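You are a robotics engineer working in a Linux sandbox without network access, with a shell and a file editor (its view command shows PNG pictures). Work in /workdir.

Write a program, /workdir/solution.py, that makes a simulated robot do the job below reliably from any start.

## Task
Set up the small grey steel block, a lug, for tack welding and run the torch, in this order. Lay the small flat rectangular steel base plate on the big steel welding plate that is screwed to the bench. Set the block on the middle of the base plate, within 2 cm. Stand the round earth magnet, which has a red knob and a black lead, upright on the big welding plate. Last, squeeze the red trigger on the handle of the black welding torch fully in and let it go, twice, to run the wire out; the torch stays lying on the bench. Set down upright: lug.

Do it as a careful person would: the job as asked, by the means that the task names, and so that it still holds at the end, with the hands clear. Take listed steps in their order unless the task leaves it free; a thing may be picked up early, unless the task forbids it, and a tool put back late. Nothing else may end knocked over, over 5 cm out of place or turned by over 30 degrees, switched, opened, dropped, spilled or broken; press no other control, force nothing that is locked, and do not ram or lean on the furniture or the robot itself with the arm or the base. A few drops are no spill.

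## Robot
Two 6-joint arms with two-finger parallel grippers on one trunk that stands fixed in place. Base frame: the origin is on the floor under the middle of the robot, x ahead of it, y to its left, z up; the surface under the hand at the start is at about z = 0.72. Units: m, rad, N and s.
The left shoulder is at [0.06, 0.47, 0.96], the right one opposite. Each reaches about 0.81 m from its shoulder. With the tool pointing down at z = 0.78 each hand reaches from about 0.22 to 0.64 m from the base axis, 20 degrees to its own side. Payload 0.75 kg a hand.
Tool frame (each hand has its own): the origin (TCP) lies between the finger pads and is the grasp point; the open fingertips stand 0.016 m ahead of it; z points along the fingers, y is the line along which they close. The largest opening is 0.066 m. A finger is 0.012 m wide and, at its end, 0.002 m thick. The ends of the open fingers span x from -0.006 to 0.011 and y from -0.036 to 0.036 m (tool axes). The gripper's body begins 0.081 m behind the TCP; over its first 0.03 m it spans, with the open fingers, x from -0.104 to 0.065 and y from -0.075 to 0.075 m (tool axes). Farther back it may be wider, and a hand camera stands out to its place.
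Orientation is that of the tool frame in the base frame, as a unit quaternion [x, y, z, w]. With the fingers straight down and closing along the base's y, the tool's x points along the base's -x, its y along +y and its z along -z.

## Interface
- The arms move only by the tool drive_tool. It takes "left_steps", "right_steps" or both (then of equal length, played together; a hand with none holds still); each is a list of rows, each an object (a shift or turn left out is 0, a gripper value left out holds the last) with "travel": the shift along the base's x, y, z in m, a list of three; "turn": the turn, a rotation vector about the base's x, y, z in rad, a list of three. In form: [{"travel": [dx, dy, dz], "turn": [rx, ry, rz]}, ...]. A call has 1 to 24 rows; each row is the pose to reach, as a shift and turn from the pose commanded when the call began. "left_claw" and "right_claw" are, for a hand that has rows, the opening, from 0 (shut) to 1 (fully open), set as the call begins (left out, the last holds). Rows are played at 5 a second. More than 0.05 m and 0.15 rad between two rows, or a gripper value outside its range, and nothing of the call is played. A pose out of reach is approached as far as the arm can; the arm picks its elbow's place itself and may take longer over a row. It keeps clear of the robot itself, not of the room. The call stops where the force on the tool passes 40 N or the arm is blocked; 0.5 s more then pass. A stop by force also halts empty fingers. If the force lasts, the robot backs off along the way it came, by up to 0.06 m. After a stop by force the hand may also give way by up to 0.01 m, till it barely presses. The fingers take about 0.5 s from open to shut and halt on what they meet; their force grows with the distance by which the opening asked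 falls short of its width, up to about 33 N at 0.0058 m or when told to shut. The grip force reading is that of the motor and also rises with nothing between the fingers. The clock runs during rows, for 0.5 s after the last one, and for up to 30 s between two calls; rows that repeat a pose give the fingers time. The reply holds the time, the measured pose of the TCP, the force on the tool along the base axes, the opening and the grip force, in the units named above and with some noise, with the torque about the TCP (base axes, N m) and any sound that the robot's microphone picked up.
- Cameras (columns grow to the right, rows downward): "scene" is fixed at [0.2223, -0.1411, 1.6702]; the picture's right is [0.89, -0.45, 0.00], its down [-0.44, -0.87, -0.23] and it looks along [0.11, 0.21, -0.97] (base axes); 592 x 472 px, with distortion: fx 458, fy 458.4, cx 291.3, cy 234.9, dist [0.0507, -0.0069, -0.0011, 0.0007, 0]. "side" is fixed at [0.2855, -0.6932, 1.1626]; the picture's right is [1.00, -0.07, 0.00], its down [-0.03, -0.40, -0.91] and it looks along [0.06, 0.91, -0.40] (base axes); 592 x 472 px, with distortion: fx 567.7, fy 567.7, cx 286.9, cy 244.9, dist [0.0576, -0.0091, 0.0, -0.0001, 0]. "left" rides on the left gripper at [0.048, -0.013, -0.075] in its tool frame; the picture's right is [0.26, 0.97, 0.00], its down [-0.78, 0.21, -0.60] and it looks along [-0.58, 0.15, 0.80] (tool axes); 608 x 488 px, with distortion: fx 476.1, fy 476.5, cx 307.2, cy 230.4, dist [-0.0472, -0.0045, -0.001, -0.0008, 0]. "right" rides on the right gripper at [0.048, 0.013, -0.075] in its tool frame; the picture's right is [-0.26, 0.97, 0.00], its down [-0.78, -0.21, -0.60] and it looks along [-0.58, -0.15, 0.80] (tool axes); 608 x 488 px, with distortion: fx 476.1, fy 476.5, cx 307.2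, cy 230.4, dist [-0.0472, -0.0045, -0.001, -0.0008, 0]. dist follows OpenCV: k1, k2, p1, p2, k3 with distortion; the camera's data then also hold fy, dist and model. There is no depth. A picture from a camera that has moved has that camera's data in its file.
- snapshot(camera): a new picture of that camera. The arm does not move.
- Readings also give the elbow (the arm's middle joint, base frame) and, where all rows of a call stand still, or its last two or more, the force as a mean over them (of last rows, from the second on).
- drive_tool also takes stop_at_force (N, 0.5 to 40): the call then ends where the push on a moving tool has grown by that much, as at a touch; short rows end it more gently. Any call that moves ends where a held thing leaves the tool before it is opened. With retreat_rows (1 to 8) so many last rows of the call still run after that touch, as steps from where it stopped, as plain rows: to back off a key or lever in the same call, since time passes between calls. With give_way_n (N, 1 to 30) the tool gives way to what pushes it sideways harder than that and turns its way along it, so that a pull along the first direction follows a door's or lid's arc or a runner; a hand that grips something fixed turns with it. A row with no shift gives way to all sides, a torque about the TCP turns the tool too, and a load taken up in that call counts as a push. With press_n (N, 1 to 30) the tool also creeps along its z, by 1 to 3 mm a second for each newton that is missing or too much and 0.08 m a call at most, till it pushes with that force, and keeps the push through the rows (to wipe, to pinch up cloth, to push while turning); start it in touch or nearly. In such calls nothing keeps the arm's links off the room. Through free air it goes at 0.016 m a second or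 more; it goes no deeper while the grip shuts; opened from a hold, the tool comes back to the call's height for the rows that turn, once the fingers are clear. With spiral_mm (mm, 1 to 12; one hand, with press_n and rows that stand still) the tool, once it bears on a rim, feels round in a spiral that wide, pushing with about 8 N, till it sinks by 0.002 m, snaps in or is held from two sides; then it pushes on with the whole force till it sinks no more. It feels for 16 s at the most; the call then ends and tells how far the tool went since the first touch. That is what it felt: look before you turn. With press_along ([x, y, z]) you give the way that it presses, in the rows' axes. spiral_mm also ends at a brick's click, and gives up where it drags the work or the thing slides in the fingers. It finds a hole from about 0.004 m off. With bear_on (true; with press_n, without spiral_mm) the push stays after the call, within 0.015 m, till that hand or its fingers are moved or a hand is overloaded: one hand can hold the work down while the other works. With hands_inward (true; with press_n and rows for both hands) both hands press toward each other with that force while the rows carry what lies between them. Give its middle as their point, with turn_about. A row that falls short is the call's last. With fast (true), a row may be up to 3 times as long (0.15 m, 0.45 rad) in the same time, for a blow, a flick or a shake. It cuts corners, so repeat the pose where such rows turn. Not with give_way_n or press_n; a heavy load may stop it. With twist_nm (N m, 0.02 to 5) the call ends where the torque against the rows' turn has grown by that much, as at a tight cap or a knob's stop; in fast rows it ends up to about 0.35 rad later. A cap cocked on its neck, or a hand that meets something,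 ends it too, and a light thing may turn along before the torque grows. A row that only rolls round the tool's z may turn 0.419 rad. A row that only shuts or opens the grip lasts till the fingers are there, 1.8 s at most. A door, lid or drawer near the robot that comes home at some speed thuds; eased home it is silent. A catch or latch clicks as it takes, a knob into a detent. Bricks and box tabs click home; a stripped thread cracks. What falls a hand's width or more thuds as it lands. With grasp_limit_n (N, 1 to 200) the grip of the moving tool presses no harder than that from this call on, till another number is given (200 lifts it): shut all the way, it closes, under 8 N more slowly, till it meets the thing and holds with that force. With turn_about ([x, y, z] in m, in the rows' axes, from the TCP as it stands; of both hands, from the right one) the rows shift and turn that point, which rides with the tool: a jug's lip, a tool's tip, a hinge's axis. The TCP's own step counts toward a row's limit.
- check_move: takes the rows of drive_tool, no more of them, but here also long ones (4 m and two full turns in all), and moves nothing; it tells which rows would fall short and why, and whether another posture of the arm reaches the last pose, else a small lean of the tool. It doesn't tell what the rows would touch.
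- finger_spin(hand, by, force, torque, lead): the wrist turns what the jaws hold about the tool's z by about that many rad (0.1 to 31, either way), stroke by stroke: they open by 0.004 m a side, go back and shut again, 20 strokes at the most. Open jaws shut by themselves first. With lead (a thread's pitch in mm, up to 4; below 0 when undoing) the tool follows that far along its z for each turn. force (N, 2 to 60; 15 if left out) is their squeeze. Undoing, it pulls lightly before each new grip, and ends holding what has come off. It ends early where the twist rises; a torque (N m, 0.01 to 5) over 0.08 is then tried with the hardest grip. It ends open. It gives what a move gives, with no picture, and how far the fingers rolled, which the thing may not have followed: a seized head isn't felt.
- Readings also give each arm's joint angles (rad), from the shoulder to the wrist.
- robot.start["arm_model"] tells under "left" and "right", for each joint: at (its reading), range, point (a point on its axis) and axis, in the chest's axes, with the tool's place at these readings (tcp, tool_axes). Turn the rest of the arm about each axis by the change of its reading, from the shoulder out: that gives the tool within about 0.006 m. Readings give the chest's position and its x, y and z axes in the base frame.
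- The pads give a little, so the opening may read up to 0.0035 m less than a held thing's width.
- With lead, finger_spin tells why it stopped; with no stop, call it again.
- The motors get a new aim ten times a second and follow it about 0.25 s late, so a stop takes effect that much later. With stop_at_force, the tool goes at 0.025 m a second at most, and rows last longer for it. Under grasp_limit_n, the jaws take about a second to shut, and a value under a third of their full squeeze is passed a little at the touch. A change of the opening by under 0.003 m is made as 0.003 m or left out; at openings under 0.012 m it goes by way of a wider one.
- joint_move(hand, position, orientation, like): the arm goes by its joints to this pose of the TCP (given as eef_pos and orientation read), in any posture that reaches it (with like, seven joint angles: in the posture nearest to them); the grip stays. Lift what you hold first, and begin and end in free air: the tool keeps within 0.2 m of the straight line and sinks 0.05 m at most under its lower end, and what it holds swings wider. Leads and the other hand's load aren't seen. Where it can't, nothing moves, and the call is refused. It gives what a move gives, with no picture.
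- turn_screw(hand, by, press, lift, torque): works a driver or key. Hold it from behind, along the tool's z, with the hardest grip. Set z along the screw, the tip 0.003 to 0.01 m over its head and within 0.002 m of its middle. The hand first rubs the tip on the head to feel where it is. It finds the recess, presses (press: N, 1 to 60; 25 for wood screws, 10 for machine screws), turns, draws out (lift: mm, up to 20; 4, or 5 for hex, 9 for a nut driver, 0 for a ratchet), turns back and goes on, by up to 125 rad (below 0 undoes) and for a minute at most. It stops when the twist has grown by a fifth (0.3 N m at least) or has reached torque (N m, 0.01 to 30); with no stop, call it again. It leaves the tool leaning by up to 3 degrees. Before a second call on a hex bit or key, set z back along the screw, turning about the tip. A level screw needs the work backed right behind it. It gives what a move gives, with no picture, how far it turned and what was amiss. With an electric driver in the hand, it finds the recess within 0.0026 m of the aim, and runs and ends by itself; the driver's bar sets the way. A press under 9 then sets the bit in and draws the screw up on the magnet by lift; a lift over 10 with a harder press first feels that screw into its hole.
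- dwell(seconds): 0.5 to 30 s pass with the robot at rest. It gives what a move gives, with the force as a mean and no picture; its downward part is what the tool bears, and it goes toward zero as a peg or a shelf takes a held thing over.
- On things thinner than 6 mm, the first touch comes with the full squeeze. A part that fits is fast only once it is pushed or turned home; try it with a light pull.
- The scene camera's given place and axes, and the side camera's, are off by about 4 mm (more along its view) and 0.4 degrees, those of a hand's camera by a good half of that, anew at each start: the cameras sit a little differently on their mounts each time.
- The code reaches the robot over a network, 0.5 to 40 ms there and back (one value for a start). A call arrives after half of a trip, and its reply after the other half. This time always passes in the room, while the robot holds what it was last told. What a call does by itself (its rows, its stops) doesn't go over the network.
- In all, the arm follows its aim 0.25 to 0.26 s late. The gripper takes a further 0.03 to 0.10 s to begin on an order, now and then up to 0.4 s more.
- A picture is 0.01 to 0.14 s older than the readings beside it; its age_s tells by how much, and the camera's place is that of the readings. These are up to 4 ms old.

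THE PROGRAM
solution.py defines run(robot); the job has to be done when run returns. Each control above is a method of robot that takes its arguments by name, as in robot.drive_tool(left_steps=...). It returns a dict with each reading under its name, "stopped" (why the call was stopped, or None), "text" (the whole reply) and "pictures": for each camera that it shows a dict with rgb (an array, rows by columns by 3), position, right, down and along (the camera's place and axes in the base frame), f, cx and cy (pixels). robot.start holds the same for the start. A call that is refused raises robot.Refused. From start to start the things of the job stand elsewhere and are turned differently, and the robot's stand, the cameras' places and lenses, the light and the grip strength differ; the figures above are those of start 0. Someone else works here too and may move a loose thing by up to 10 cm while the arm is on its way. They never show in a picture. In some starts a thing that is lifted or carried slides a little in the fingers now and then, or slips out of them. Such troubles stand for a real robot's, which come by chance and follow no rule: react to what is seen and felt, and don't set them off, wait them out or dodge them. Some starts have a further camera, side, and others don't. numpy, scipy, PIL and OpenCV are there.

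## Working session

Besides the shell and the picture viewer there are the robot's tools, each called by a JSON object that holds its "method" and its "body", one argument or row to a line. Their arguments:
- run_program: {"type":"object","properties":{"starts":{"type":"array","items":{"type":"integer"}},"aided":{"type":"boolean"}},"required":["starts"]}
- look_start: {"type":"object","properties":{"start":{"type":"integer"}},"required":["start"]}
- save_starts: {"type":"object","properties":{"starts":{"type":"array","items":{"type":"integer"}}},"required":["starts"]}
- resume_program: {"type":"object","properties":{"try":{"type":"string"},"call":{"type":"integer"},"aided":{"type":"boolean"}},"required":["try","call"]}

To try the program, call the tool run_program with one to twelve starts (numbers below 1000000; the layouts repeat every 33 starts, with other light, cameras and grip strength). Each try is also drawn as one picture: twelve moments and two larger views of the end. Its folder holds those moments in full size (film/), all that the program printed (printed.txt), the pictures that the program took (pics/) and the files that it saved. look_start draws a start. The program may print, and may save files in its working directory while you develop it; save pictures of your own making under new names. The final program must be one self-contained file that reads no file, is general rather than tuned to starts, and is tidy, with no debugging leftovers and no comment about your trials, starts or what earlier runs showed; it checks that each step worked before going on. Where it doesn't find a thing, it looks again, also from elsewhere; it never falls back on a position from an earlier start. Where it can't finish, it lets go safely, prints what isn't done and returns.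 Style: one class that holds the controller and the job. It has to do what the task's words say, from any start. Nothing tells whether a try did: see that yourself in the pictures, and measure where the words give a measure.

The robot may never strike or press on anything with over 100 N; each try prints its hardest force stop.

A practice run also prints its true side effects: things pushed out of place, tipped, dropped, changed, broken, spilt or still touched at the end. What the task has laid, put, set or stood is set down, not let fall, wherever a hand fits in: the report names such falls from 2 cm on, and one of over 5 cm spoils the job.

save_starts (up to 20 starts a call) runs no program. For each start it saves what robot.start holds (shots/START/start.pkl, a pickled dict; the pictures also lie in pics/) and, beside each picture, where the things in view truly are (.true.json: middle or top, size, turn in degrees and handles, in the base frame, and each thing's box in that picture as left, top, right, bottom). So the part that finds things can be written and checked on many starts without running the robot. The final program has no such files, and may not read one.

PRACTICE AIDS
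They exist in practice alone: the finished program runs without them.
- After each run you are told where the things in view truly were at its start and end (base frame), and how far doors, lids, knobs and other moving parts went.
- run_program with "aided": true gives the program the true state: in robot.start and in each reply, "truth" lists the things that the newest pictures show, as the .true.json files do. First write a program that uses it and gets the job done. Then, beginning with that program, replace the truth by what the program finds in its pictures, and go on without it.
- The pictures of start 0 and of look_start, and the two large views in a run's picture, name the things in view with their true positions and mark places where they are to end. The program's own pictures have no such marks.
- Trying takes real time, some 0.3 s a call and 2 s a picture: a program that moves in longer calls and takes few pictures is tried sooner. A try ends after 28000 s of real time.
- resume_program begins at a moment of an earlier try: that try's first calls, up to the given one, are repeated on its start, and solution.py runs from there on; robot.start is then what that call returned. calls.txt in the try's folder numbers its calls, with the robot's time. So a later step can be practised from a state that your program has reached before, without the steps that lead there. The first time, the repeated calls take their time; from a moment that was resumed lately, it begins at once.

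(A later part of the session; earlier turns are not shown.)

{"method": "run_program", "body": {
  "starts": [66,46,65,62,45,41],
  "aided": true
}}

```text
start 66: the program ran to its end; ended at 241 s after 101 calls; force stops 0; side effects: none; picture: runs/033_start66/film.png
truly, at the start (base frame, m): steel base plate middle [0.292, 0.04, 0.724], turned 98.0 degrees; welding plate top [0.55, 0.24, 0.732], turned -90.0 degrees; steel lug middle [0.308, 0.267, 0.735], turned 147.0 degrees; steel base plate top top [0.292, 0.04, 0.728], turned 98.0 degrees; earth magnet middle [0.577, -0.094, 0.743], turned 29.0 degrees; torch trigger middle [0.444, -0.206, 0.735], slid to -0.0 (shut 0.0, open 0.005); welding torch middle [0.435, -0.186, 0.735], turned -90.0 degrees; drive wheel middle [0.65, -0.165, 0.85], turned to 0.0 degrees (shut 0.0, open 360.0); bench grinder start button middle [0.572, -0.249, 0.765], slid to -0.0 (shut 0.0, open 0.005); bench grinder stop button middle [0.572, -0.293, 0.765], slid to -0.0 (shut 0.0, open 0.005); earth lead middle [0.565, -0.267, 0.736]; pliers middle [0.552, 0.477, 0.728], turned 5.0 degrees; quench pot middle [0.785, -0.075, 0.773], turned -90.0 degrees; welder power switch middle [0.529, -0.556, 0.841], turned to 90.0 degrees (shut 0.0, open 90.0)
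truly, at the end (base frame, m): steel base plate middle [0.484, 0.304, 0.736], turned 102.0 degrees; welding plate top [0.55, 0.24, 0.732], turned -90.0 degrees; steel lug middle [0.483, 0.304, 0.755], turned 152.0 degrees; steel base plate top top [0.484, 0.304, 0.74], turned 102.0 degrees; earth magnet middle [0.577, -0.094, 0.743], turned 29.0 degrees; torch trigger middle [0.444, -0.206, 0.735], slid to -0.0 (shut 0.0, open 0.005)
truly, parts that move: torch trigger slides from 0 (shut) to 5 (open) mm: -0 at the start, -0 to -0 on the way, -0 at the end; drive wheel turns from 0 (shut) to 360 (open) degrees: 0 at the start, 0 to 0 on the way, 0 at the end; bench grinder start button slides from 0 (shut) to 5 (open) mm: -0 at the start, -0 to -0 on the way, -0 at the end; bench grinder stop button slides from 0 (shut) to 5 (open) mm: -0 at the start, -0 to -0 on the way, -0 at the end; welder power switch turns from 0 (shut) to 90 (open) degrees: 90 at the start, 90 to 90 on the way, 90 at the end
TOPPLE 0 bench
TOPPLED at call 48
The job is done.
real 245 calls 101 clock 240.7

start 46: the program ran to its end; ended at 440 s after 170 calls; force stops 0; side effects: none; picture: runs/033_start46/film.png
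truly, at the start (base frame, m): steel base plate middle [0.285, -0.126, 0.724], turned -15.0 degrees; welding plate top [0.55, 0.24, 0.732], turned -90.0 degrees; steel lug middle [0.345, 0.262, 0.735], turned -109.0 degrees; steel base plate top top [0.285, -0.126, 0.728], turned -15.0 degrees; earth magnet middle [0.553, 0.005, 0.743], turned 6.0 degrees; torch trigger middle [0.444, -0.207, 0.735], slid to -0.0 (shut 0.0, open 0.005); welding torch middle [0.435, -0.186, 0.735], turned -90.0 degrees; bench grinder start button middle [0.572, -0.249, 0.765], slid to -0.0 (shut 0.0, open 0.005); drive wheel middle [0.65, -0.165, 0.85], turned to 0.0 degrees (shut 0.0, open 360.0); bench grinder stop button middle [0.572, -0.293, 0.765], slid to -0.0 (shut 0.0, open 0.005); earth lead middle [0.577, -0.324, 0.727]; welder power switch middle [0.529, -0.556, 0.841], turned to 90.0 degrees (shut 0.0, open 90.0)
truly, at the end (base frame, m): steel base plate middle [0.487, 0.314, 0.736], turned -20.0 degrees; welding plate top [0.55, 0.24, 0.732], turned -90.0 degrees; steel lug middle [0.492, 0.317, 0.755], turned 140.0 degrees; steel base plate top top [0.487, 0.314, 0.74], turned -20.0 degrees; earth magnet middle [0.553, 0.005, 0.743], turned 6.0 degrees; torch trigger middle [0.444, -0.207, 0.735], slid to -0.0 (shut 0.0, open 0.005)
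truly, parts that move: torch trigger slides from 0 (shut) to 5 (open) mm: -0 at the start, -0 to -0 on the way, -0 at the end; bench grinder start button slides from 0 (shut) to 5 (open) mm: -0 at the start, -0 to -0 on the way, -0 at the end; drive wheel turns from 0 (shut) to 360 (open) degrees: 0 at the start, 0 to 0 on the way, 0 at the end; bench grinder stop button slides from 0 (shut) to 5 (open) mm: -0 at the start, -0 to -0 on the way, -0 at the end; welder power switch turns from 0 (shut) to 90 (open) degrees: 90 at the start, 90 to 90 on the way, 90 at the end
TOPPLE 1 bench
TOPPLED at call 64
The job is done.
real 486 calls 170 clock 440.4

start 65: the program ran to its end; ended at 495 s after 148 calls; force stops 0; side effects: none; picture: runs/033_start65/film.png
truly, at the start (base frame, m): steel base plate middle [0.347, 0.022, 0.724], turned 41.0 degrees; welding plate top [0.6, 0.19, 0.732], turned -90.0 degrees; steel lug middle [0.427, 0.219, 0.735], turned 29.0 degrees; steel base plate top top [0.347, 0.022, 0.728], turned 41.0 degrees; earth magnet middle [0.581, -0.082, 0.743], turned -93.0 degrees; torch trigger middle [0.494, -0.257, 0.735], slid to -0.0 (shut 0.0, open 0.005); welding torch middle [0.485, -0.236, 0.735], turned -90.0 degrees; drive wheel middle [0.7, -0.215, 0.85], turned to 0.0 degrees (shut 0.0, open 360.0); bench grinder start button middle [0.622, -0.299, 0.765], slid to -0.0 (shut 0.0, open 0.005); bench grinder stop button middle [0.622, -0.343, 0.765], slid to -0.0 (shut 0.0, open 0.005); earth lead middle [0.564, -0.404, 0.739]
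truly, at the end (base frame, m): steel base plate middle [0.539, 0.284, 0.736], turned 53.0 degrees; welding plate top [0.6, 0.19, 0.732], turned -90.0 degrees; steel lug middle [0.54, 0.283, 0.755], turned 154.0 degrees; steel base plate top top [0.539, 0.284, 0.74], turned 53.0 degrees; earth magnet middle [0.581, -0.082, 0.743], turned -93.0 degrees; torch trigger middle [0.494, -0.257, 0.735], slid to -0.0 (shut 0.0, open 0.005)
truly, parts that move: torch trigger slides from 0 (shut) to 5 (open) mm: -0 at the start, -0 to -0 on the way, -0 at the end; drive wheel turns from 0 (shut) to 360 (open) degrees: 0 at the start, 0 to 0 on the way, 0 at the end; bench grinder start button slides from 0 (shut) to 5 (open) mm: -0 at the start, -0 to -0 on the way, -0 at the end; bench grinder stop button slides from 0 (shut) to 5 (open) mm: -0 at the start, -0 to -0 on the way, -0 at the end
TOPPLE 0 W
TOPPLED at call 70
The job is done.
real 478 calls 148 clock 494.6

start 62: the program ran to its end; ended at 361 s after 132 calls; force stops 0; side effects: none; picture: runs/033_start62/film.png
truly, at the start (base frame, m): steel base plate middle [0.251, 0.06, 0.724], turned 97.0 degrees; welding plate top [0.6, 0.29, 0.732], turned -90.0 degrees; steel lug middle [0.249, 0.191, 0.735], turned -171.0 degrees; steel base plate top top [0.251, 0.06, 0.728], turned 97.0 degrees; earth magnet middle [0.587, 0.02, 0.743], turned 121.0 degrees; torch trigger middle [0.494, -0.157, 0.735], slid to -0.0 (shut 0.0, open 0.005); welding torch middle [0.485, -0.136, 0.735], turned -90.0 degrees; pliers middle [0.602, 0.527, 0.728], turned 5.0 degrees; bench grinder start button middle [0.622, -0.199, 0.765], slid to -0.0 (shut 0.0, open 0.005)
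truly, at the end (base frame, m): steel base plate middle [0.616, 0.339, 0.736], turned 103.0 degrees; welding plate top [0.6, 0.29, 0.732], turned -90.0 degrees; steel lug middle [0.618, 0.344, 0.755], turned -167.0 degrees; steel base plate top top [0.616, 0.339, 0.74], turned 103.0 degrees; earth magnet middle [0.587, 0.02, 0.743], turned 121.0 degrees; torch trigger middle [0.494, -0.157, 0.735], slid to -0.0 (shut 0.0, open 0.005)
truly, parts that move: torch trigger slides from 0 (shut) to 5 (open) mm: -0 at the start, -0 to -0 on the way, -0 at the end; bench grinder start button slides from 0 (shut) to 5 (open) mm: -0 at the start, -0 to -0 on the way, -0 at the end; bench grinder stop button slides from 0 (shut) to 5 (open) mm: -0 at the start, -0 to -0 on the way, -0 at the end; drive wheel turns from 0 (shut) to 360 (open) degrees: 0 at the start, 0 to 0 on the way, 0 at the end; bench scale tare button slides from 0 (shut) to 2 (open) mm: -0 at the start, -0 to -0 on the way, -0 at the end
TOPPLE 1 W
TOPPLED at call 65
The job is done.
real 364 calls 132 clock 361.4

start 45: the program ran to its end; ended at 577 s after 162 calls; force stops 0; side effects: none; picture: runs/033_start45/film.png
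truly, at the start (base frame, m): steel base plate middle [0.417, -0.311, 0.724], turned 9.0 degrees; welding plate top [0.7, -0.361, 0.732], turned -135.0 degrees; steel lug middle [0.417, -0.1, 0.735], turned 157.0 degrees; steel base plate top top [0.417, -0.311, 0.728], turned 9.0 degrees; earth magnet middle [0.483, -0.552, 0.743], turned 61.0 degrees; torch trigger middle [0.309, -0.601, 0.735], slid to -0.0 (shut 0.0, open 0.005); welding torch middle [0.318, -0.581, 0.735], turned -135.0 degrees; earth lead middle [0.326, -0.675, 0.753]; drive wheel middle [0.484, -0.718, 0.85], turned to 0.0 degrees (shut 0.0, open 360.0); bench grinder start button middle [0.37, -0.722, 0.765], slid to -0.0 (shut 0.0, open 0.005); bench grinder stop button middle [0.339, -0.753, 0.765], slid to -0.0 (shut 0.0, open 0.005)
truly, at the end (base frame, m): steel base plate middle [0.632, -0.356, 0.736], turned -140.0 degrees; welding plate top [0.7, -0.361, 0.732], turned -135.0 degrees; steel lug middle [0.632, -0.353, 0.755], turned 170.0 degrees; steel base plate top top [0.632, -0.356, 0.74], turned -140.0 degrees; earth magnet middle [0.483, -0.552, 0.743], turned 61.0 degrees; torch trigger middle [0.309, -0.601, 0.735], slid to -0.0 (shut 0.0, open 0.005)
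truly, parts that move: torch trigger slides from 0 (shut) to 5 (open) mm: -0 at the start, -0 to -0 on the way, -0 at the end; drive wheel turns from 0 (shut) to 360 (open) degrees: 0 at the start, 0 to 0 on the way, 0 at the end; bench grinder start button slides from 0 (shut) to 5 (open) mm: -0 at the start, -0 to -0 on the way, -0 at the end; bench grinder stop button slides from 0 (shut) to 5 (open) mm: -0 at the start, -0 to -0 on the way, -0 at the end
TOPPLE 0 base
TOPPLED at call 68
The job is done.
real 532 calls 162 clock 577.2

start 41: the program ran to its end; ended at 356 s after 138 calls; force stops 0; side effects: none; picture: runs/033_start41/film.png
truly, at the start (base frame, m): steel base plate middle [0.255, -0.128, 0.724], turned 137.0 degrees; welding plate top [0.55, 0.19, 0.732], turned -90.0 degrees; steel lug middle [0.294, 0.232, 0.735], turned 99.0 degrees; steel base plate top top [0.255, -0.128, 0.728], turned 137.0 degrees; earth magnet middle [0.575, -0.146, 0.743], turned -119.0 degrees; torch trigger middle [0.444, -0.256, 0.735], slid to -0.0 (shut 0.0, open 0.005); welding torch middle [0.435, -0.236, 0.735], turned -90.0 degrees; drive wheel middle [0.65, -0.215, 0.85], turned to 0.0 degrees (shut 0.0, open 360.0); bench grinder start button middle [0.572, -0.299, 0.765], slid to -0.0 (shut 0.0, open 0.005); bench grinder stop button middle [0.572, -0.343, 0.765], slid to -0.0 (shut 0.0, open 0.005); earth lead middle [0.51, -0.408, 0.743]; quench pot middle [0.785, -0.125, 0.773], turned -90.0 degrees
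truly, at the end (base frame, m): steel base plate middle [0.491, 0.266, 0.736], turned 102.0 degrees; welding plate top [0.55, 0.19, 0.732], turned -90.0 degrees; steel lug middle [0.493, 0.269, 0.755], turned 62.0 degrees; steel base plate top top [0.491, 0.266, 0.74], turned 102.0 degrees; earth magnet middle [0.575, -0.146, 0.743], turned -119.0 degrees; torch trigger middle [0.444, -0.256, 0.735], slid to -0.0 (shut 0.0, open 0.005)
truly, parts that move: torch trigger slides from 0 (shut) to 5 (open) mm: -0 at the start, -0 to -0 on the way, -0 at the end; drive wheel turns from 0 (shut) to 360 (open) degrees: 0 at the start, 0 to 0 on the way, 0 at the end; bench grinder start button slides from 0 (shut) to 5 (open) mm: -0 at the start, -0 to -0 on the way, -0 at the end; bench grinder stop button slides from 0 (shut) to 5 (open) mm: -0 at the start, -0 to -0 on the way, -0 at the end; bench scale tare button slides from 0 (shut) to 2 (open) mm: -0 at the start, -0 to -0 on the way, -0 at the end
TOPPLE 1 base
TOPPLED at call 79
The job is done.
real 365 calls 138 clock 355.6
```

```bash
cd /workdir/dev; for s in 66 46 65 62 45 41; do echo "== $s"; awk '/TOPPLED/{f=1} f' /workdir/runs/033_start$s/trace.txt | grep -E "PLAN|Setback|inspect|fingers 0" | cut -c1-170; done
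```

```text
== 66
SURVEY inspect (295.7,254.8,720) 165.0 ('(299.4,264.4,720) 168.7', (0.04, 0.03, 0.02), array([ -7.1, 181.1]))
PLAN steel lug left cost 3.4 turn 90 lean -30 goal (340.0,220.0,720) 150.0
  #58 fingers 0.0 w 39.5 grip 33.1 at (301.9,258.1,739.9) -101.4 -29.8 None
SURVEY inspect (338.6,211.0,720) 150.0 ('(343.1,221.9,720) 148.8', (0.04, 0.02, 0.03), array([-35.8, 148.8]))
PLAN steel lug left cost 0.0 turn 180 lean 0 goal (477.6,295.0,740) 150.0
  #82 fingers 0.0 w 19.5 grip 33.2 at (346.8,219.2,748.7) -31.6 -0.0 None
SURVEY inspect (477.6,295.0,740) 150.0 ('(476.4,294.2,740) 150.6', (0.04, 0.02, 0.03), array([-0.6,  1.7]))
== 46
SURVEY inspect (354.0,255.8,720) 75.0 ('(353.7,251.9,720) 72.4', (0.03, 0.02, 0.04), array([100.7, 104.6]))
PLAN steel lug left cost 3.3 turn 0 lean -30 goal (340.0,250.0,720) 60.0
  #74 fingers 0.0 w 19.4 grip 33.4 at (352.7,269.6,750.2) 73.1 -29.8 None
SURVEY inspect (344.3,260.8,720) 60.0 ('(347.3,256.0,720) 61.9', (0.04, 0.03, 0.02), array([108.2, 103.3]))
PLAN steel lug left cost 3.5 turn 270 lean -30 goal (340.0,250.0,720) -220.0
Setback: the hand does not see the thing as it was.
SURVEY inspect (344.3,260.8,720) 60.0 ('(346.6,256.1,720) 61.8', (0.04, 0.03, 0.02), array([108.8, 103.5]))
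PLAN steel lug left cost 5.0 turn 270 lean -30 goal (340.0,250.0,720) -220.0
Setback: the hand does not see the thing as it was.
SURVEY inspect (344.3,260.8,720) 60.0 ('(347.3,258.5,720) 61.1', (0.04, 0.03, 0.02), array([109.1, 101. ]))
PLAN steel lug left cost 5.4 turn 270 lean 0 goal (310.0,220.0,720) 60.0
  #110 fingers 0.0 w 39.4 grip 33.5 at (347.3,255.9,742.8) -28.6 -0.0 None
Setback: the left hand stopped in row 5 (left hand): the held thing left the tool; the commanded pose is now the measured one.
SURVEY inspect (308.1,270.2,720) 60.0 ('(310.0,267.6,720) 68.5', (0.04, 0.03, 0.02), array([147.1, 106.8]))
PLAN steel lug left cost 3.6 turn 270 lean -30 goal (340.0,250.0,720) -220.0
  #126 fingers 0.0 w 39.4 grip 32.8 at (312.5,267.6,739.1) -21.4 -30.0 None
SURVEY inspect (352.2,258.5,720) 150.0 ('(353.4,255.9,720) 140.2', (0.04, 0.02, 0.03), array([115.5,  88.1]))
PLAN steel lug left cost 0.3 turn 180 lean 0 goal (487.8,311.0,740) 140.0
  #151 fingers 0.0 w 19.5 grip 32.9 at (351.1,252.1,750.0) -39.2 -0.1 None
SURVEY inspect (487.8,311.0,740) 140.0 ('(493.8,311.2,740) 140.2', (0.04, 0.02, 0.03), array([-5.7, -1.7]))
== 65
SURVEY inspect (523.6,176.0,732) -170.0 ('(540.7,169.9,732) -170.1', (0.04, 0.03, 0.02), array([-79.7, -73.3]))
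PLAN steel lug left cost 3.8 turn 270 lean -30 goal (370.0,250.0,720) -210.0
  #100 fingers 0.0 w 39.6 grip 21.8 at (535.5,185.5,751.2) 100.5 -29.9 None
SURVEY inspect (367.0,252.3,720) 150.0 ('(373.4,252.2,720) 150.3', (0.04, 0.02, 0.03), array([-116.3,  109.5]))
PLAN steel lug left cost 0.2 turn 180 lean 0 goal (531.1,277.8,740) 150.0
  #125 fingers 0.0 w 19.6 grip 21.9 at (378.9,252.5,750.2) -29.9 0.3 None
SURVEY inspect (531.1,277.8,740) 150.0 ('(528.9,274.1,740) 150.7', (0.04, 0.02, 0.03), array([-4.3, -0.5]))
== 62
SURVEY inspect (528.8,251.2,732) 40.0 ('(536.7,261.2,732) 40.1', (0.03, 0.02, 0.04), array([-50.9,  92.7]))
PLAN steel lug left cost 3.6 turn 180 lean -30 goal (370.0,250.0,720) 50.0
  #76 fingers 0.0 w 19.7 grip 24.0 at (537.6,251.1,762.4) -140.0 -30.4 None
SURVEY inspect (379.6,238.1,720) 60.0 ('(386.4,248.8,720) 50.3', (0.04, 0.02, 0.03), array([-24., 241.]))
PLAN steel lug left cost 0.7 turn 180 lean -20 goal (613.0,334.4,740) 10.0
  #107 fingers 0.0 w 19.7 grip 23.7 at (384.0,240.5,746.1) -129.8 -20.3 None
SURVEY inspect (613.0,334.4,740) 10.0 ('(617.8,340.7,740) 10.1', (0.04, 0.02, 0.03), array([ 3. , -3.6]))
== 45
SURVEY inspect (640.8,-350.0,740) 240.0 ('(650.5,-349.0,740) 241.4', (0.04, 0.03, 0.02), array([15.4, -0.2]))
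PLAN steel lug right cost 4.3 turn 270 lean -30 goal (520.0,-200.0,720) -190.0
  #94 fingers 0.0 w 39.7 grip 23.9 at (636.5,-342.8,759.5) 151.5 -30.0 None
SURVEY inspect (526.3,-198.3,720) 165.0 ('(522.2,-192.3,720) 171.2', (0.04, 0.02, 0.03), array([  9. , 202.2]))
PLAN steel lug right cost 0.8 turn 0 lean -20 goal (638.2,-358.2,740) 170.0
  #135 fingers 0.0 w 19.5 grip 23.9 at (515.0,-192.0,748.1) 171.0 -20.3 None
SURVEY inspect (638.2,-358.2,740) 170.0 ('(638.9,-354.3,740) 169.6', (0.04, 0.02, 0.03), array([3. , 2.7]))
== 41
SURVEY inspect (495.4,280.4,740) 120.0 ('(493.7,283.6,740) 119.2', (0.03, 0.02, 0.04), array([11.9, -6.6]))
PLAN steel lug left cost 4.0 turn 0 lean -30 goal (340.0,220.0,720) 60.0
  #92 fingers 0.0 w 19.6 grip 26.2 at (487.7,285.8,770.0) 120.8 -29.9 None
SURVEY inspect (340.4,226.1,720) 60.0 ('(343.1,222.1,720) 59.7', (0.04, 0.02, 0.03), array([ -8.5, 154.8]))
PLAN steel lug left cost 0.0 turn 180 lean 0 goal (490.4,270.4,740) 60.0
  #119 fingers 0.0 w 19.6 grip 26.3 at (340.7,217.6,750.7) -120.9 0.2 None
SURVEY inspect (490.4,270.4,740) 60.0 ('(494.1,269.3,740) 60.9', (0.04, 0.02, 0.03), array([ 0.9, -3.2]))
```

```bash
cd /workdir/dev; cat p1.py p1b.py p2.py p3.py dbg0.py > ../solution.py; rm -f /workdir/runs/0[01]*/log.pkl; df -h /workdir | tail -1
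```

```text
/dev/vda        252G  5.0G   77G   7% /
```

{"method": "run_program", "body": {
  "starts": [81,80,69,68,82,86,97,70,71,72,73,76]
}}

```text
start 81: the program ran to its end; ended at 400 s after 146 calls; force stops 1, the hardest at 40 N; side effects: none; picture: runs/034_start81/film.png
truly, at the start (base frame, m): steel base plate middle [0.262, 0.166, 0.724], turned 80.0 degrees; welding plate top [0.55, 0.29, 0.732], turned -90.0 degrees; steel lug middle [0.353, 0.365, 0.735], turned -87.0 degrees; steel base plate top top [0.262, 0.166, 0.728], turned 80.0 degrees; earth magnet middle [0.558, -0.035, 0.743], turned 30.0 degrees; torch trigger middle [0.444, -0.157, 0.735], slid to -0.0 (shut 0.0, open 0.005); welding torch middle [0.435, -0.136, 0.735], turned -90.0 degrees; pliers middle [0.552, 0.527, 0.728], turned 5.0 degrees; bench grinder start button middle [0.572, -0.199, 0.765], slid to -0.0 (shut 0.0, open 0.005); earth lead middle [0.554, -0.214, 0.733]; bench grinder stop button middle [0.572, -0.243, 0.765], slid to -0.0 (shut 0.0, open 0.005); drive wheel middle [0.65, -0.115, 0.85], turned to 0.0 degrees (shut 0.0, open 360.0); wire brush middle [0.535, 0.615, 0.74], turned 0.0 degrees; angle iron offcut middle [0.775, 0.2, 0.735], turned -96.0 degrees
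truly, at the end (base frame, m): steel base plate middle [0.495, 0.362, 0.736], turned 81.0 degrees; welding plate top [0.55, 0.29, 0.732], turned -90.0 degrees; steel lug middle [0.496, 0.367, 0.755], turned -90.0 degrees; steel base plate top top [0.495, 0.362, 0.74], turned 81.0 degrees; earth magnet middle [0.466, 0.169, 0.755], turned 57.0 degrees; torch trigger middle [0.438, -0.157, 0.735], slid to -0.0 (shut 0.0, open 0.005)
truly, parts that move: torch trigger slides from 0 (shut) to 5 (open) mm: -0 at the start, -0 to 5 on the way, -0 at the end; bench grinder start button slides from 0 (shut) to 5 (open) mm: -0 at the start, -0 to -0 on the way, -0 at the end; bench grinder stop button slides from 0 (shut) to 5 (open) mm: -0 at the start, -0 to -0 on the way, -0 at the end; drive wheel turns from 0 (shut) to 360 (open) degrees: 0 at the start, 0 to 0 on the way, 0 at the end; bench scale tare button slides from 0 (shut) to 2 (open) mm: -0 at the start, -0 to -0 on the way, -0 at the end; welder power switch turns from 0 (shut) to 90 (open) degrees: 90 at the start, 90 to 90 on the way, 90 at the end; current dial turns from -60 (shut) to 60 (open) degrees: 0 at the start, 0 to 0 on the way, 0 at the end; trigger mode switch turns from 0 (shut) to 90 (open) degrees: 0 at the start, 0 to 0 on the way, 0 at the end
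The job is done.
real 547 calls 146 clock 400.0

start 80: the program ran to its end; ended at 650 s after 185 calls; force stops 0; side effects: none; picture: runs/034_start80/film.png
truly, at the start (base frame, m): steel base plate middle [0.269, -0.064, 0.724], turned 62.0 degrees; welding plate top [0.6, 0.29, 0.732], turned -90.0 degrees; steel lug middle [0.346, 0.179, 0.735], turned -171.0 degrees; steel base plate top top [0.269, -0.064, 0.728], turned 62.0 degrees; earth magnet middle [0.6, -0.049, 0.743], turned -21.0 degrees; torch trigger middle [0.494, -0.156, 0.735], slid to -0.0 (shut 0.0, open 0.005); welding torch middle [0.485, -0.136, 0.735], turned -90.0 degrees; bench grinder start button middle [0.622, -0.199, 0.765], slid to -0.0 (shut 0.0, open 0.005); drive wheel middle [0.7, -0.115, 0.85], turned to 0.0 degrees (shut 0.0, open 360.0); bench grinder stop button middle [0.622, -0.243, 0.765], slid to -0.0 (shut 0.0, open 0.005); earth lead middle [0.603, -0.232, 0.738]
truly, at the end (base frame, m): steel base plate middle [0.545, 0.362, 0.736], turned 77.0 degrees; welding plate top [0.6, 0.29, 0.732], turned -90.0 degrees; steel lug middle [0.553, 0.353, 0.755], turned -162.0 degrees; steel base plate top top [0.545, 0.362, 0.74], turned 77.0 degrees; earth magnet middle [0.527, 0.193, 0.755], turned 26.0 degrees; torch trigger middle [0.415, -0.161, 0.735], slid to -0.0 (shut 0.0, open 0.005)
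truly, parts that move: torch trigger slides from 0 (shut) to 5 (open) mm: -0 at the start, -0 to 5 on the way, -0 at the end; bench grinder start button slides from 0 (shut) to 5 (open) mm: -0 at the start, -0 to -0 on the way, -0 at the end; drive wheel turns from 0 (shut) to 360 (open) degrees: 0 at the start, 0 to 0 on the way, 0 at the end; bench grinder stop button slides from 0 (shut) to 5 (open) mm: -0 at the start, -0 to -0 on the way, -0 at the end; welder power switch turns from 0 (shut) to 90 (open) degrees: 90 at the start, 90 to 90 on the way, 90 at the end
The job is done.
real 898 calls 185 clock 650.2

start 69: the program ran to its end; ended at 393 s after 142 calls; force stops 1, the hardest at 40 N; side effects: none; picture: runs/034_start69/film.png
truly, at the start (base frame, m): steel base plate middle [0.248, -0.032, 0.724], turned -63.0 degrees; welding plate top [0.55, 0.29, 0.732], turned -90.0 degrees; steel lug middle [0.389, 0.283, 0.735], turned 132.0 degrees; steel base plate top top [0.248, -0.032, 0.728], turned -63.0 degrees; earth magnet middle [0.567, 0.048, 0.743], turned -34.0 degrees; torch trigger middle [0.444, -0.156, 0.735], slid to -0.0 (shut 0.0, open 0.005); welding torch middle [0.435, -0.136, 0.735], turned -90.0 degrees; drive wheel middle [0.65, -0.115, 0.85], turned to 0.0 degrees (shut 0.0, open 360.0); bench grinder start button middle [0.572, -0.199, 0.765], slid to -0.0 (shut 0.0, open 0.005); bench grinder stop button middle [0.572, -0.243, 0.765], slid to -0.0 (shut 0.0, open 0.005); pliers middle [0.552, 0.527, 0.728], turned 5.0 degrees; earth lead middle [0.568, -0.302, 0.727]; wire brush middle [0.535, 0.615, 0.74], turned 0.0 degrees
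truly, at the end (base frame, m): steel base plate middle [0.494, 0.369, 0.736], turned -79.0 degrees; welding plate top [0.55, 0.29, 0.732], turned -90.0 degrees; steel lug middle [0.497, 0.369, 0.755], turned 121.0 degrees; steel base plate top top [0.494, 0.369, 0.74], turned -79.0 degrees; earth magnet middle [0.558, 0.163, 0.755], turned -43.0 degrees; torch trigger middle [0.441, -0.156, 0.735], slid to -0.0 (shut 0.0, open 0.005)
truly, parts that move: torch trigger slides from 0 (shut) to 5 (open) mm: -0 at the start, -0 to 5 on the way, -0 at the end; drive wheel turns from 0 (shut) to 360 (open) degrees: 0 at the start, 0 to 0 on the way, 0 at the end; bench grinder start button slides from 0 (shut) to 5 (open) mm: -0 at the start, -0 to -0 on the way, -0 at the end; bench grinder stop button slides from 0 (shut) to 5 (open) mm: -0 at the start, -0 to -0 on the way, -0 at the end
The job is done.
real 506 calls 142 clock 392.8

start 68: the program ran to its end; ended at 1060 s after 312 calls; force stops 2, the hardest at 40 N; side effects: none; picture: runs/034_start68/film.png
truly, at the start (base frame, m): steel base plate middle [0.274, 0.011, 0.724], turned 63.0 degrees; welding plate top [0.65, 0.24, 0.732], turned -90.0 degrees; steel lug middle [0.475, 0.136, 0.735], turned -140.0 degrees; steel base plate top top [0.274, 0.011, 0.728], turned 63.0 degrees; earth magnet middle [0.639, -0.097, 0.743], turned -10.0 degrees; torch trigger middle [0.544, -0.206, 0.735], slid to -0.0 (shut 0.0, open 0.005); welding torch middle [0.535, -0.186, 0.735], turned -90.0 degrees; bench grinder start button middle [0.672, -0.249, 0.765], slid to -0.0 (shut 0.0, open 0.005)
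truly, at the end (base frame, m): steel base plate middle [0.598, 0.336, 0.736], turned 155.0 degrees; welding plate top [0.65, 0.24, 0.732], turned -90.0 degrees; steel lug middle [0.606, 0.332, 0.755], turned -123.0 degrees; steel base plate top top [0.598, 0.336, 0.74], turned 155.0 degrees; earth magnet middle [0.579, 0.145, 0.755], turned -45.0 degrees; torch trigger middle [0.534, -0.207, 0.735], slid to -0.0 (shut 0.0, open 0.005)
truly, parts that move: torch trigger slides from 0 (shut) to 5 (open) mm: -0 at the start, -0 to 5.1 on the way, -0 at the end; bench grinder start button slides from 0 (shut) to 5 (open) mm: -0 at the start, -0 to -0 on the way, -0 at the end; drive wheel turns from 0 (shut) to 360 (open) degrees: 0 at the start, 0 to 0 on the way, 0 at the end; bench grinder stop button slides from 0 (shut) to 5 (open) mm: -0 at the start, -0 to -0 on the way, -0 at the end; welder power switch turns from 0 (shut) to 90 (open) degrees: 90 at the start, 90 to 90 on the way, 90 at the end; current dial turns from -60 (shut) to 60 (open) degrees: 0 at the start, 0 to 0 on the way, 0 at the end
The job is done.
real 1253 calls 312 clock 1060.4

start 82: the program ran to its end; ended at 800 s after 229 calls; force stops 1, the hardest at 40 N; side effects: none; picture: runs/034_start82/film.png
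truly, at the start (base frame, m): steel base plate middle [0.286, 0.053, 0.724], turned -86.0 degrees; welding plate top [0.65, 0.24, 0.732], turned -90.0 degrees; steel lug middle [0.427, 0.246, 0.735], turned 153.0 degrees; steel base plate top top [0.286, 0.053, 0.728], turned -86.0 degrees; earth magnet middle [0.624, -0.145, 0.743], turned -90.0 degrees; torch trigger middle [0.544, -0.207, 0.735], slid to -0.0 (shut 0.0, open 0.005); welding torch middle [0.535, -0.186, 0.735], turned -90.0 degrees; bench grinder start button middle [0.672, -0.249, 0.765], slid to -0.0 (shut 0.0, open 0.005); bench grinder stop button middle [0.672, -0.293, 0.765], slid to -0.0 (shut 0.0, open 0.005)
truly, at the end (base frame, m): steel base plate middle [0.594, 0.344, 0.736], turned -31.0 degrees; welding plate top [0.65, 0.24, 0.732], turned -90.0 degrees; steel lug middle [0.594, 0.343, 0.755], turned 161.0 degrees; steel base plate top top [0.594, 0.344, 0.74], turned -31.0 degrees; earth magnet middle [0.573, 0.106, 0.755], turned -76.0 degrees; torch trigger middle [0.532, -0.207, 0.735], slid to -0.0 (shut 0.0, open 0.005)
truly, parts that move: torch trigger slides from 0 (shut) to 5 (open) mm: -0 at the start, -0 to 5 on the way, -0 at the end; bench grinder start button slides from 0 (shut) to 5 (open) mm: -0 at the start, -0 to -0 on the way, -0 at the end; bench grinder stop button slides from 0 (shut) to 5 (open) mm: -0 at the start, -0 to -0 on the way, -0 at the end; bench scale tare button slides from 0 (shut) to 2 (open) mm: -0 at the start, -0 to -0 on the way, -0 at the end; drive wheel turns from 0 (shut) to 360 (open) degrees: 0 at the start, 0 to 0 on the way, 0 at the end; welder power switch turns from 0 (shut) to 90 (open) degrees: 90 at the start,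 90 to 90 on the way, 90 at the end; current dial turns from -60 (shut) to 60 (open) degrees: 0 at the start, 0 to 0 on the way, 0 at the end; trigger mode switch turns from 0 (shut) to 90 (open) degrees: 0 at the start, 0 to 0 on the way, 0 at the end
The job is done.
real 1016 calls 229 clock 799.9

start 86: the program ran to its end; ended at 692 s after 197 calls; force stops 0; side effects: none; picture: runs/034_start86/film.png
truly, at the start (base frame, m): steel base plate middle [0.28, 0.037, 0.724], turned 33.0 degrees; welding plate top [0.65, 0.24, 0.732], turned -90.0 degrees; steel lug middle [0.266, 0.302, 0.735], turned -46.0 degrees; steel base plate top top [0.28, 0.037, 0.728], turned 33.0 degrees; earth magnet middle [0.64, -0.105, 0.743], turned 175.0 degrees; torch trigger middle [0.544, -0.207, 0.735], slid to -0.0 (shut 0.0, open 0.005); welding torch middle [0.535, -0.186, 0.735], turned -90.0 degrees; pliers middle [0.652, 0.477, 0.728], turned 5.0 degrees; earth lead middle [0.583, -0.306, 0.749]; bench grinder start button middle [0.672, -0.249, 0.765], slid to -0.0 (shut 0.0, open 0.005); drive wheel middle [0.75, -0.165, 0.85], turned to 0.0 degrees (shut 0.0, open 360.0); bench grinder stop button middle [0.672, -0.293, 0.765], slid to -0.0 (shut 0.0, open 0.005)
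truly, at the end (base frame, m): steel base plate middle [0.59, 0.334, 0.736], turned -4.0 degrees; welding plate top [0.65, 0.24, 0.732], turned -90.0 degrees; steel lug middle [0.594, 0.334, 0.755], turned -163.0 degrees; steel base plate top top [0.59, 0.334, 0.74], turned -4.0 degrees; earth magnet middle [0.56, 0.193, 0.755], turned -125.0 degrees; torch trigger middle [0.539, -0.207, 0.735], slid to -0.0 (shut 0.0, open 0.005)
truly, parts that move: torch trigger slides from 0 (shut) to 5 (open) mm: -0 at the start, -0 to 5.1 on the way, -0 at the end; bench grinder start button slides from 0 (shut) to 5 (open) mm: -0 at the start, -0 to -0 on the way, -0 at the end; drive wheel turns from 0 (shut) to 360 (open) degrees: 0 at the start, 0 to 0 on the way, 0 at the end; bench grinder stop button slides from 0 (shut) to 5 (open) mm: -0 at the start, -0 to -0 on the way, -0 at the end
The job is done.
real 853 calls 197 clock 691.6

start 97: the program ran to its end; ended at 820 s after 236 calls; force stops 0; side effects: lug tipped; picture: runs/034_start97/film.png
truly, at the start (base frame, m): steel base plate middle [0.37, 0.069, 0.724], turned 116.0 degrees; welding plate top [0.6, 0.24, 0.732], turned -90.0 degrees; steel lug middle [0.332, 0.188, 0.735], turned 17.0 degrees; steel base plate top top [0.37, 0.069, 0.728], turned 116.0 degrees; earth magnet middle [0.58, -0.1, 0.743], turned 72.0 degrees; torch trigger middle [0.494, -0.207, 0.735], slid to -0.0 (shut 0.0, open 0.005); welding torch middle [0.485, -0.186, 0.735], turned -90.0 degrees; earth lead middle [0.58, -0.266, 0.732]; bench grinder start button middle [0.622, -0.249, 0.765], slid to -0.0 (shut 0.0, open 0.005); drive wheel middle [0.7, -0.165, 0.85], turned to 0.0 degrees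 (shut 0.0, open 360.0); bench grinder stop button middle [0.622, -0.293, 0.765], slid to -0.0 (shut 0.0, open 0.005)
truly, at the end (base frame, m): steel base plate middle [0.547, 0.346, 0.736], turned 109.0 degrees; welding plate top [0.6, 0.24, 0.732], turned -90.0 degrees; steel lug middle [0.548, 0.343, 0.755], turned -61.0 degrees; steel base plate top top [0.547, 0.346, 0.74], turned 109.0 degrees; earth magnet middle [0.518, 0.124, 0.755], turned 129.0 degrees; torch trigger middle [0.492, -0.206, 0.735], slid to -0.0 (shut 0.0, open 0.005)
truly, parts that move: torch trigger slides from 0 (shut) to 5 (open) mm: -0 at the start, -0 to 5.1 on the way, -0 at the end; bench grinder start button slides from 0 (shut) to 5 (open) mm: -0 at the start, -0 to -0 on the way, -0 at the end; drive wheel turns from 0 (shut) to 360 (open) degrees: 0 at the start, 0 to 0 on the way, 0 at the end; bench grinder stop button slides from 0 (shut) to 5 (open) mm: -0 at the start, -0 to -0 on the way, -0 at the end
The job is done.
real 1039 calls 236 clock 820.2

start 70: the program ran to its end; ended at 576 s after 172 calls; force stops 0; side effects: none; picture: runs/034_start70/film.png
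truly, at the start (base frame, m): steel base plate middle [0.341, -0.061, 0.724], turned 73.0 degrees; welding plate top [0.6, 0.19, 0.732], turned -90.0 degrees; steel lug middle [0.229, 0.235, 0.735], turned -94.0 degrees; steel base plate top top [0.341, -0.061, 0.728], turned 73.0 degrees; earth magnet middle [0.591, -0.057, 0.743], turned 64.0 degrees; torch trigger middle [0.494, -0.257, 0.735], slid to -0.0 (shut 0.0, open 0.005); welding torch middle [0.485, -0.236, 0.735], turned -90.0 degrees; bench grinder start button middle [0.622, -0.299, 0.765], slid to -0.0 (shut 0.0, open 0.005); drive wheel middle [0.7, -0.215, 0.85], turned to 0.0 degrees (shut 0.0, open 360.0); bench grinder stop button middle [0.622, -0.343, 0.765], slid to -0.0 (shut 0.0, open 0.005); pliers middle [0.602, 0.427, 0.728], turned 5.0 degrees; earth lead middle [0.628, -0.334, 0.729]
truly, at the end (base frame, m): steel base plate middle [0.543, 0.269, 0.736], turned 98.0 degrees; welding plate top [0.6, 0.19, 0.732], turned -90.0 degrees; steel lug middle [0.549, 0.275, 0.755], turned -2.0 degrees; steel base plate top top [0.543, 0.269, 0.74], turned 98.0 degrees; earth magnet middle [0.521, 0.064, 0.755], turned 73.0 degrees; torch trigger middle [0.492, -0.256, 0.735], slid to -0.0 (shut 0.0, open 0.005)
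truly, parts that move: torch trigger slides from 0 (shut) to 5 (open) mm: -0 at the start, -0 to 5.1 on the way, -0 at the end; bench grinder start button slides from 0 (shut) to 5 (open) mm: -0 at the start, -0 to -0 on the way, -0 at the end; drive wheel turns from 0 (shut) to 360 (open) degrees: 0 at the start, 0 to 0 on the way, 0 at the end; bench grinder stop button slides from 0 (shut) to 5 (open) mm: -0 at the start, -0 to -0 on the way, -0 at the end; bench scale tare button slides from 0 (shut) to 2 (open) mm: -0 at the start, -0 to -0 on the way, -0 at the end
The job is done.
real 724 calls 172 clock 576.4

start 71: the program ran to its end; ended at 289 s after 112 calls; force stops 0; side effects: none; picture: runs/034_start71/film.png
truly, at the start (base frame, m): steel base plate middle [0.308, 0.055, 0.724], turned 89.0 degrees; welding plate top [0.55, 0.29, 0.732], turned -90.0 degrees; steel lug middle [0.284, 0.389, 0.735], turned -39.0 degrees; steel base plate top top [0.308, 0.055, 0.728], turned 89.0 degrees; earth magnet middle [0.54, 0.036, 0.743], turned -4.0 degrees; torch trigger middle [0.444, -0.157, 0.735], slid to -0.0 (shut 0.0, open 0.005); welding torch middle [0.435, -0.136, 0.735], turned -90.0 degrees; drive wheel middle [0.65, -0.115, 0.85], turned to 0.0 degrees (shut 0.0, open 360.0); bench grinder start button middle [0.572, -0.199, 0.765], slid to -0.0 (shut 0.0, open 0.005); pliers middle [0.552, 0.527, 0.728], turned 5.0 degrees; bench grinder stop button middle [0.572, -0.243, 0.765], slid to -0.0 (shut 0.0, open 0.005); earth lead middle [0.572, -0.296, 0.727]; angle iron offcut middle [0.775, 0.2, 0.735], turned -96.0 degrees; wire brush middle [0.535, 0.615, 0.74], turned 0.0 degrees
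truly, at the end (base frame, m): steel base plate middle [0.498, 0.358, 0.736], turned 84.0 degrees; welding plate top [0.55, 0.29, 0.732], turned -90.0 degrees; steel lug middle [0.499, 0.346, 0.755], turned -55.0 degrees; steel base plate top top [0.498, 0.358, 0.74], turned 84.0 degrees; earth magnet middle [0.468, 0.148, 0.755], turned 23.0 degrees; torch trigger middle [0.443, -0.156, 0.735], slid to -0.0 (shut 0.0, open 0.005)
truly, parts that move: torch trigger slides from 0 (shut) to 5 (open) mm: -0 at the start, -0 to 5 on the way, -0 at the end; drive wheel turns from 0 (shut) to 360 (open) degrees: 0 at the start, 0 to 0 on the way, 0 at the end; bench grinder start button slides from 0 (shut) to 5 (open) mm: -0 at the start, -0 to -0 on the way, -0 at the end; bench grinder stop button slides from 0 (shut) to 5 (open) mm: -0 at the start, -0 to -0 on the way, -0 at the end; bench scale tare button slides from 0 (shut) to 2 (open) mm: -0 at the start, -0 to -0 on the way, -0 at the end
The job is done.
real 391 calls 112 clock 289.2

start 72: the program ran to its end; ended at 353 s after 124 calls; force stops 0; side effects: none; picture: runs/034_start72/film.png
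truly, at the start (base frame, m): steel base plate middle [0.302, 0.034, 0.724], turned 116.0 degrees; welding plate top [0.55, 0.24, 0.732], turned -90.0 degrees; steel lug middle [0.289, 0.268, 0.735], turned 158.0 degrees; steel base plate top top [0.302, 0.034, 0.728], turned 116.0 degrees; earth magnet middle [0.578, -0.012, 0.743], turned -68.0 degrees; torch trigger middle [0.444, -0.206, 0.735], slid to -0.0 (shut 0.0, open 0.005); welding torch middle [0.435, -0.186, 0.735], turned -90.0 degrees; drive wheel middle [0.65, -0.165, 0.85], turned to 0.0 degrees (shut 0.0, open 360.0); bench grinder start button middle [0.572, -0.249, 0.765], slid to -0.0 (shut 0.0, open 0.005); bench grinder stop button middle [0.572, -0.293, 0.765], slid to -0.0 (shut 0.0, open 0.005); pliers middle [0.552, 0.477, 0.728], turned 5.0 degrees; earth lead middle [0.551, -0.361, 0.727]
truly, at the end (base frame, m): steel base plate middle [0.5, 0.314, 0.736], turned 112.0 degrees; welding plate top [0.55, 0.24, 0.732], turned -90.0 degrees; steel lug middle [0.499, 0.318, 0.755], turned 162.0 degrees; steel base plate top top [0.5, 0.314, 0.74], turned 112.0 degrees; earth magnet middle [0.468, 0.101, 0.755], turned -41.0 degrees; torch trigger middle [0.442, -0.207, 0.735], slid to -0.0 (shut 0.0, open 0.005)
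truly, parts that move: torch trigger slides from 0 (shut) to 5 (open) mm: -0 at the start, -0 to 5 on the way, -0 at the end; drive wheel turns from 0 (shut) to 360 (open) degrees: 0 at the start, 0 to 0 on the way, 0 at the end; bench grinder start button slides from 0 (shut) to 5 (open) mm: -0 at the start, -0 to -0 on the way, -0 at the end; bench grinder stop button slides from 0 (shut) to 5 (open) mm: -0 at the start, -0 to -0 on the way, -0 at the end; welder power switch turns from 0 (shut) to 90 (open) degrees: 90 at the start, 90 to 90 on the way, 90 at the end; current dial turns from -60 (shut) to 60 (open) degrees: 0 at the start, 0 to 0 on the way, 0 at the end; trigger mode switch turns from 0 (shut) to 90 (open) degrees: 0 at the start, 0 to 0 on the way, 0 at the end
The job is done.
real 494 calls 124 clock 353.0

start 73: the program ran to its end; ended at 348 s after 122 calls; force stops 0; side effects: none; picture: runs/034_start73/film.png
truly, at the start (base frame, m): steel base plate middle [0.261, 0.026, 0.724], turned -131.0 degrees; welding plate top [0.55, 0.19, 0.732], turned -90.0 degrees; steel lug middle [0.308, 0.247, 0.735], turned 87.0 degrees; steel base plate top top [0.261, 0.026, 0.728], turned -131.0 degrees; earth magnet middle [0.566, -0.137, 0.743], turned -33.0 degrees; torch trigger middle [0.444, -0.257, 0.735], slid to -0.0 (shut 0.0, open 0.005); welding torch middle [0.435, -0.236, 0.735], turned -90.0 degrees; earth lead middle [0.407, -0.317, 0.736]; drive wheel middle [0.65, -0.215, 0.85], turned to 0.0 degrees (shut 0.0, open 360.0); bench grinder start button middle [0.572, -0.299, 0.765], slid to -0.0 (shut 0.0, open 0.005); bench grinder stop button middle [0.572, -0.343, 0.765], slid to -0.0 (shut 0.0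, open 0.005); pliers middle [0.552, 0.427, 0.728], turned 5.0 degrees
truly, at the end (base frame, m): steel base plate middle [0.495, 0.247, 0.736], turned -139.0 degrees; welding plate top [0.55, 0.19, 0.732], turned -90.0 degrees; steel lug middle [0.493, 0.243, 0.755], turned 91.0 degrees; steel base plate top top [0.495, 0.247, 0.74], turned -139.0 degrees; earth magnet middle [0.476, 0.047, 0.755], turned 7.0 degrees; torch trigger middle [0.443, -0.256, 0.735], slid to -0.0 (shut 0.0, open 0.005)
truly, parts that move: torch trigger slides from 0 (shut) to 5 (open) mm: -0 at the start, -0 to 5 on the way, -0 at the end; drive wheel turns from 0 (shut) to 360 (open) degrees: 0 at the start, 0 to 0 on the way, 0 at the end; bench grinder start button slides from 0 (shut) to 5 (open) mm: -0 at the start, -0 to -0 on the way, -0 at the end; bench grinder stop button slides from 0 (shut) to 5 (open) mm: -0 at the start, -0 to -0 on the way, -0 at the end; welder power switch turns from 0 (shut) to 90 (open) degrees: 90 at the start, 90 to 90 on the way, 90 at the end; current dial turns from -60 (shut) to 60 (open) degrees: 0 at the start, 0 to 0 on the way, 0 at the end
The job is done.
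real 481 calls 122 clock 348.2

start 76: the program ran to its end; ended at 343 s after 122 calls; force stops 0; side effects: none; picture: runs/034_start76/film.png
truly, at the start (base frame, m): steel base plate middle [0.304, -0.05, 0.724], turned -40.0 degrees; welding plate top [0.55, 0.24, 0.732], turned -90.0 degrees; steel lug middle [0.345, 0.267, 0.735], turned -39.0 degrees; steel base plate top top [0.304, -0.05, 0.728], turned -40.0 degrees; earth magnet middle [0.562, -0.016, 0.743], turned -47.0 degrees; torch trigger middle [0.444, -0.207, 0.735], slid to -0.0 (shut 0.0, open 0.005); pliers middle [0.552, 0.477, 0.728], turned 5.0 degrees; welding torch middle [0.435, -0.186, 0.735], turned -90.0 degrees; wire brush middle [0.535, 0.565, 0.74], turned 0.0 degrees; drive wheel middle [0.65, -0.165, 0.85], turned to 0.0 degrees (shut 0.0, open 360.0); bench grinder start button middle [0.572, -0.249, 0.765], slid to -0.0 (shut 0.0, open 0.005)
truly, at the end (base frame, m): steel base plate middle [0.493, 0.313, 0.736], turned -43.0 degrees; welding plate top [0.55, 0.24, 0.732], turned -90.0 degrees; steel lug middle [0.497, 0.311, 0.755], turned -52.0 degrees; steel base plate top top [0.493, 0.313, 0.74], turned -43.0 degrees; earth magnet middle [0.465, 0.104, 0.755], turned -61.0 degrees; torch trigger middle [0.44, -0.206, 0.735], slid to -0.0 (shut 0.0, open 0.005)
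truly, parts that move: torch trigger slides from 0 (shut) to 5 (open) mm: -0 at the start, -0 to 5.1 on the way, -0 at the end; drive wheel turns from 0 (shut) to 360 (open) degrees: 0 at the start, 0 to 0 on the way, 0 at the end; bench grinder start button slides from 0 (shut) to 5 (open) mm: -0 at the start, -0 to -0 on the way, -0 at the end; bench grinder stop button slides from 0 (shut) to 5 (open) mm: -0 at the start, -0 to -0 on the way, -0 at the end; bench scale tare button slides from 0 (shut) to 2 (open) mm: -0 at the start, -0 to -0 on the way, -0 at the end
The job is done.
real 473 calls 122 clock 342.6
```

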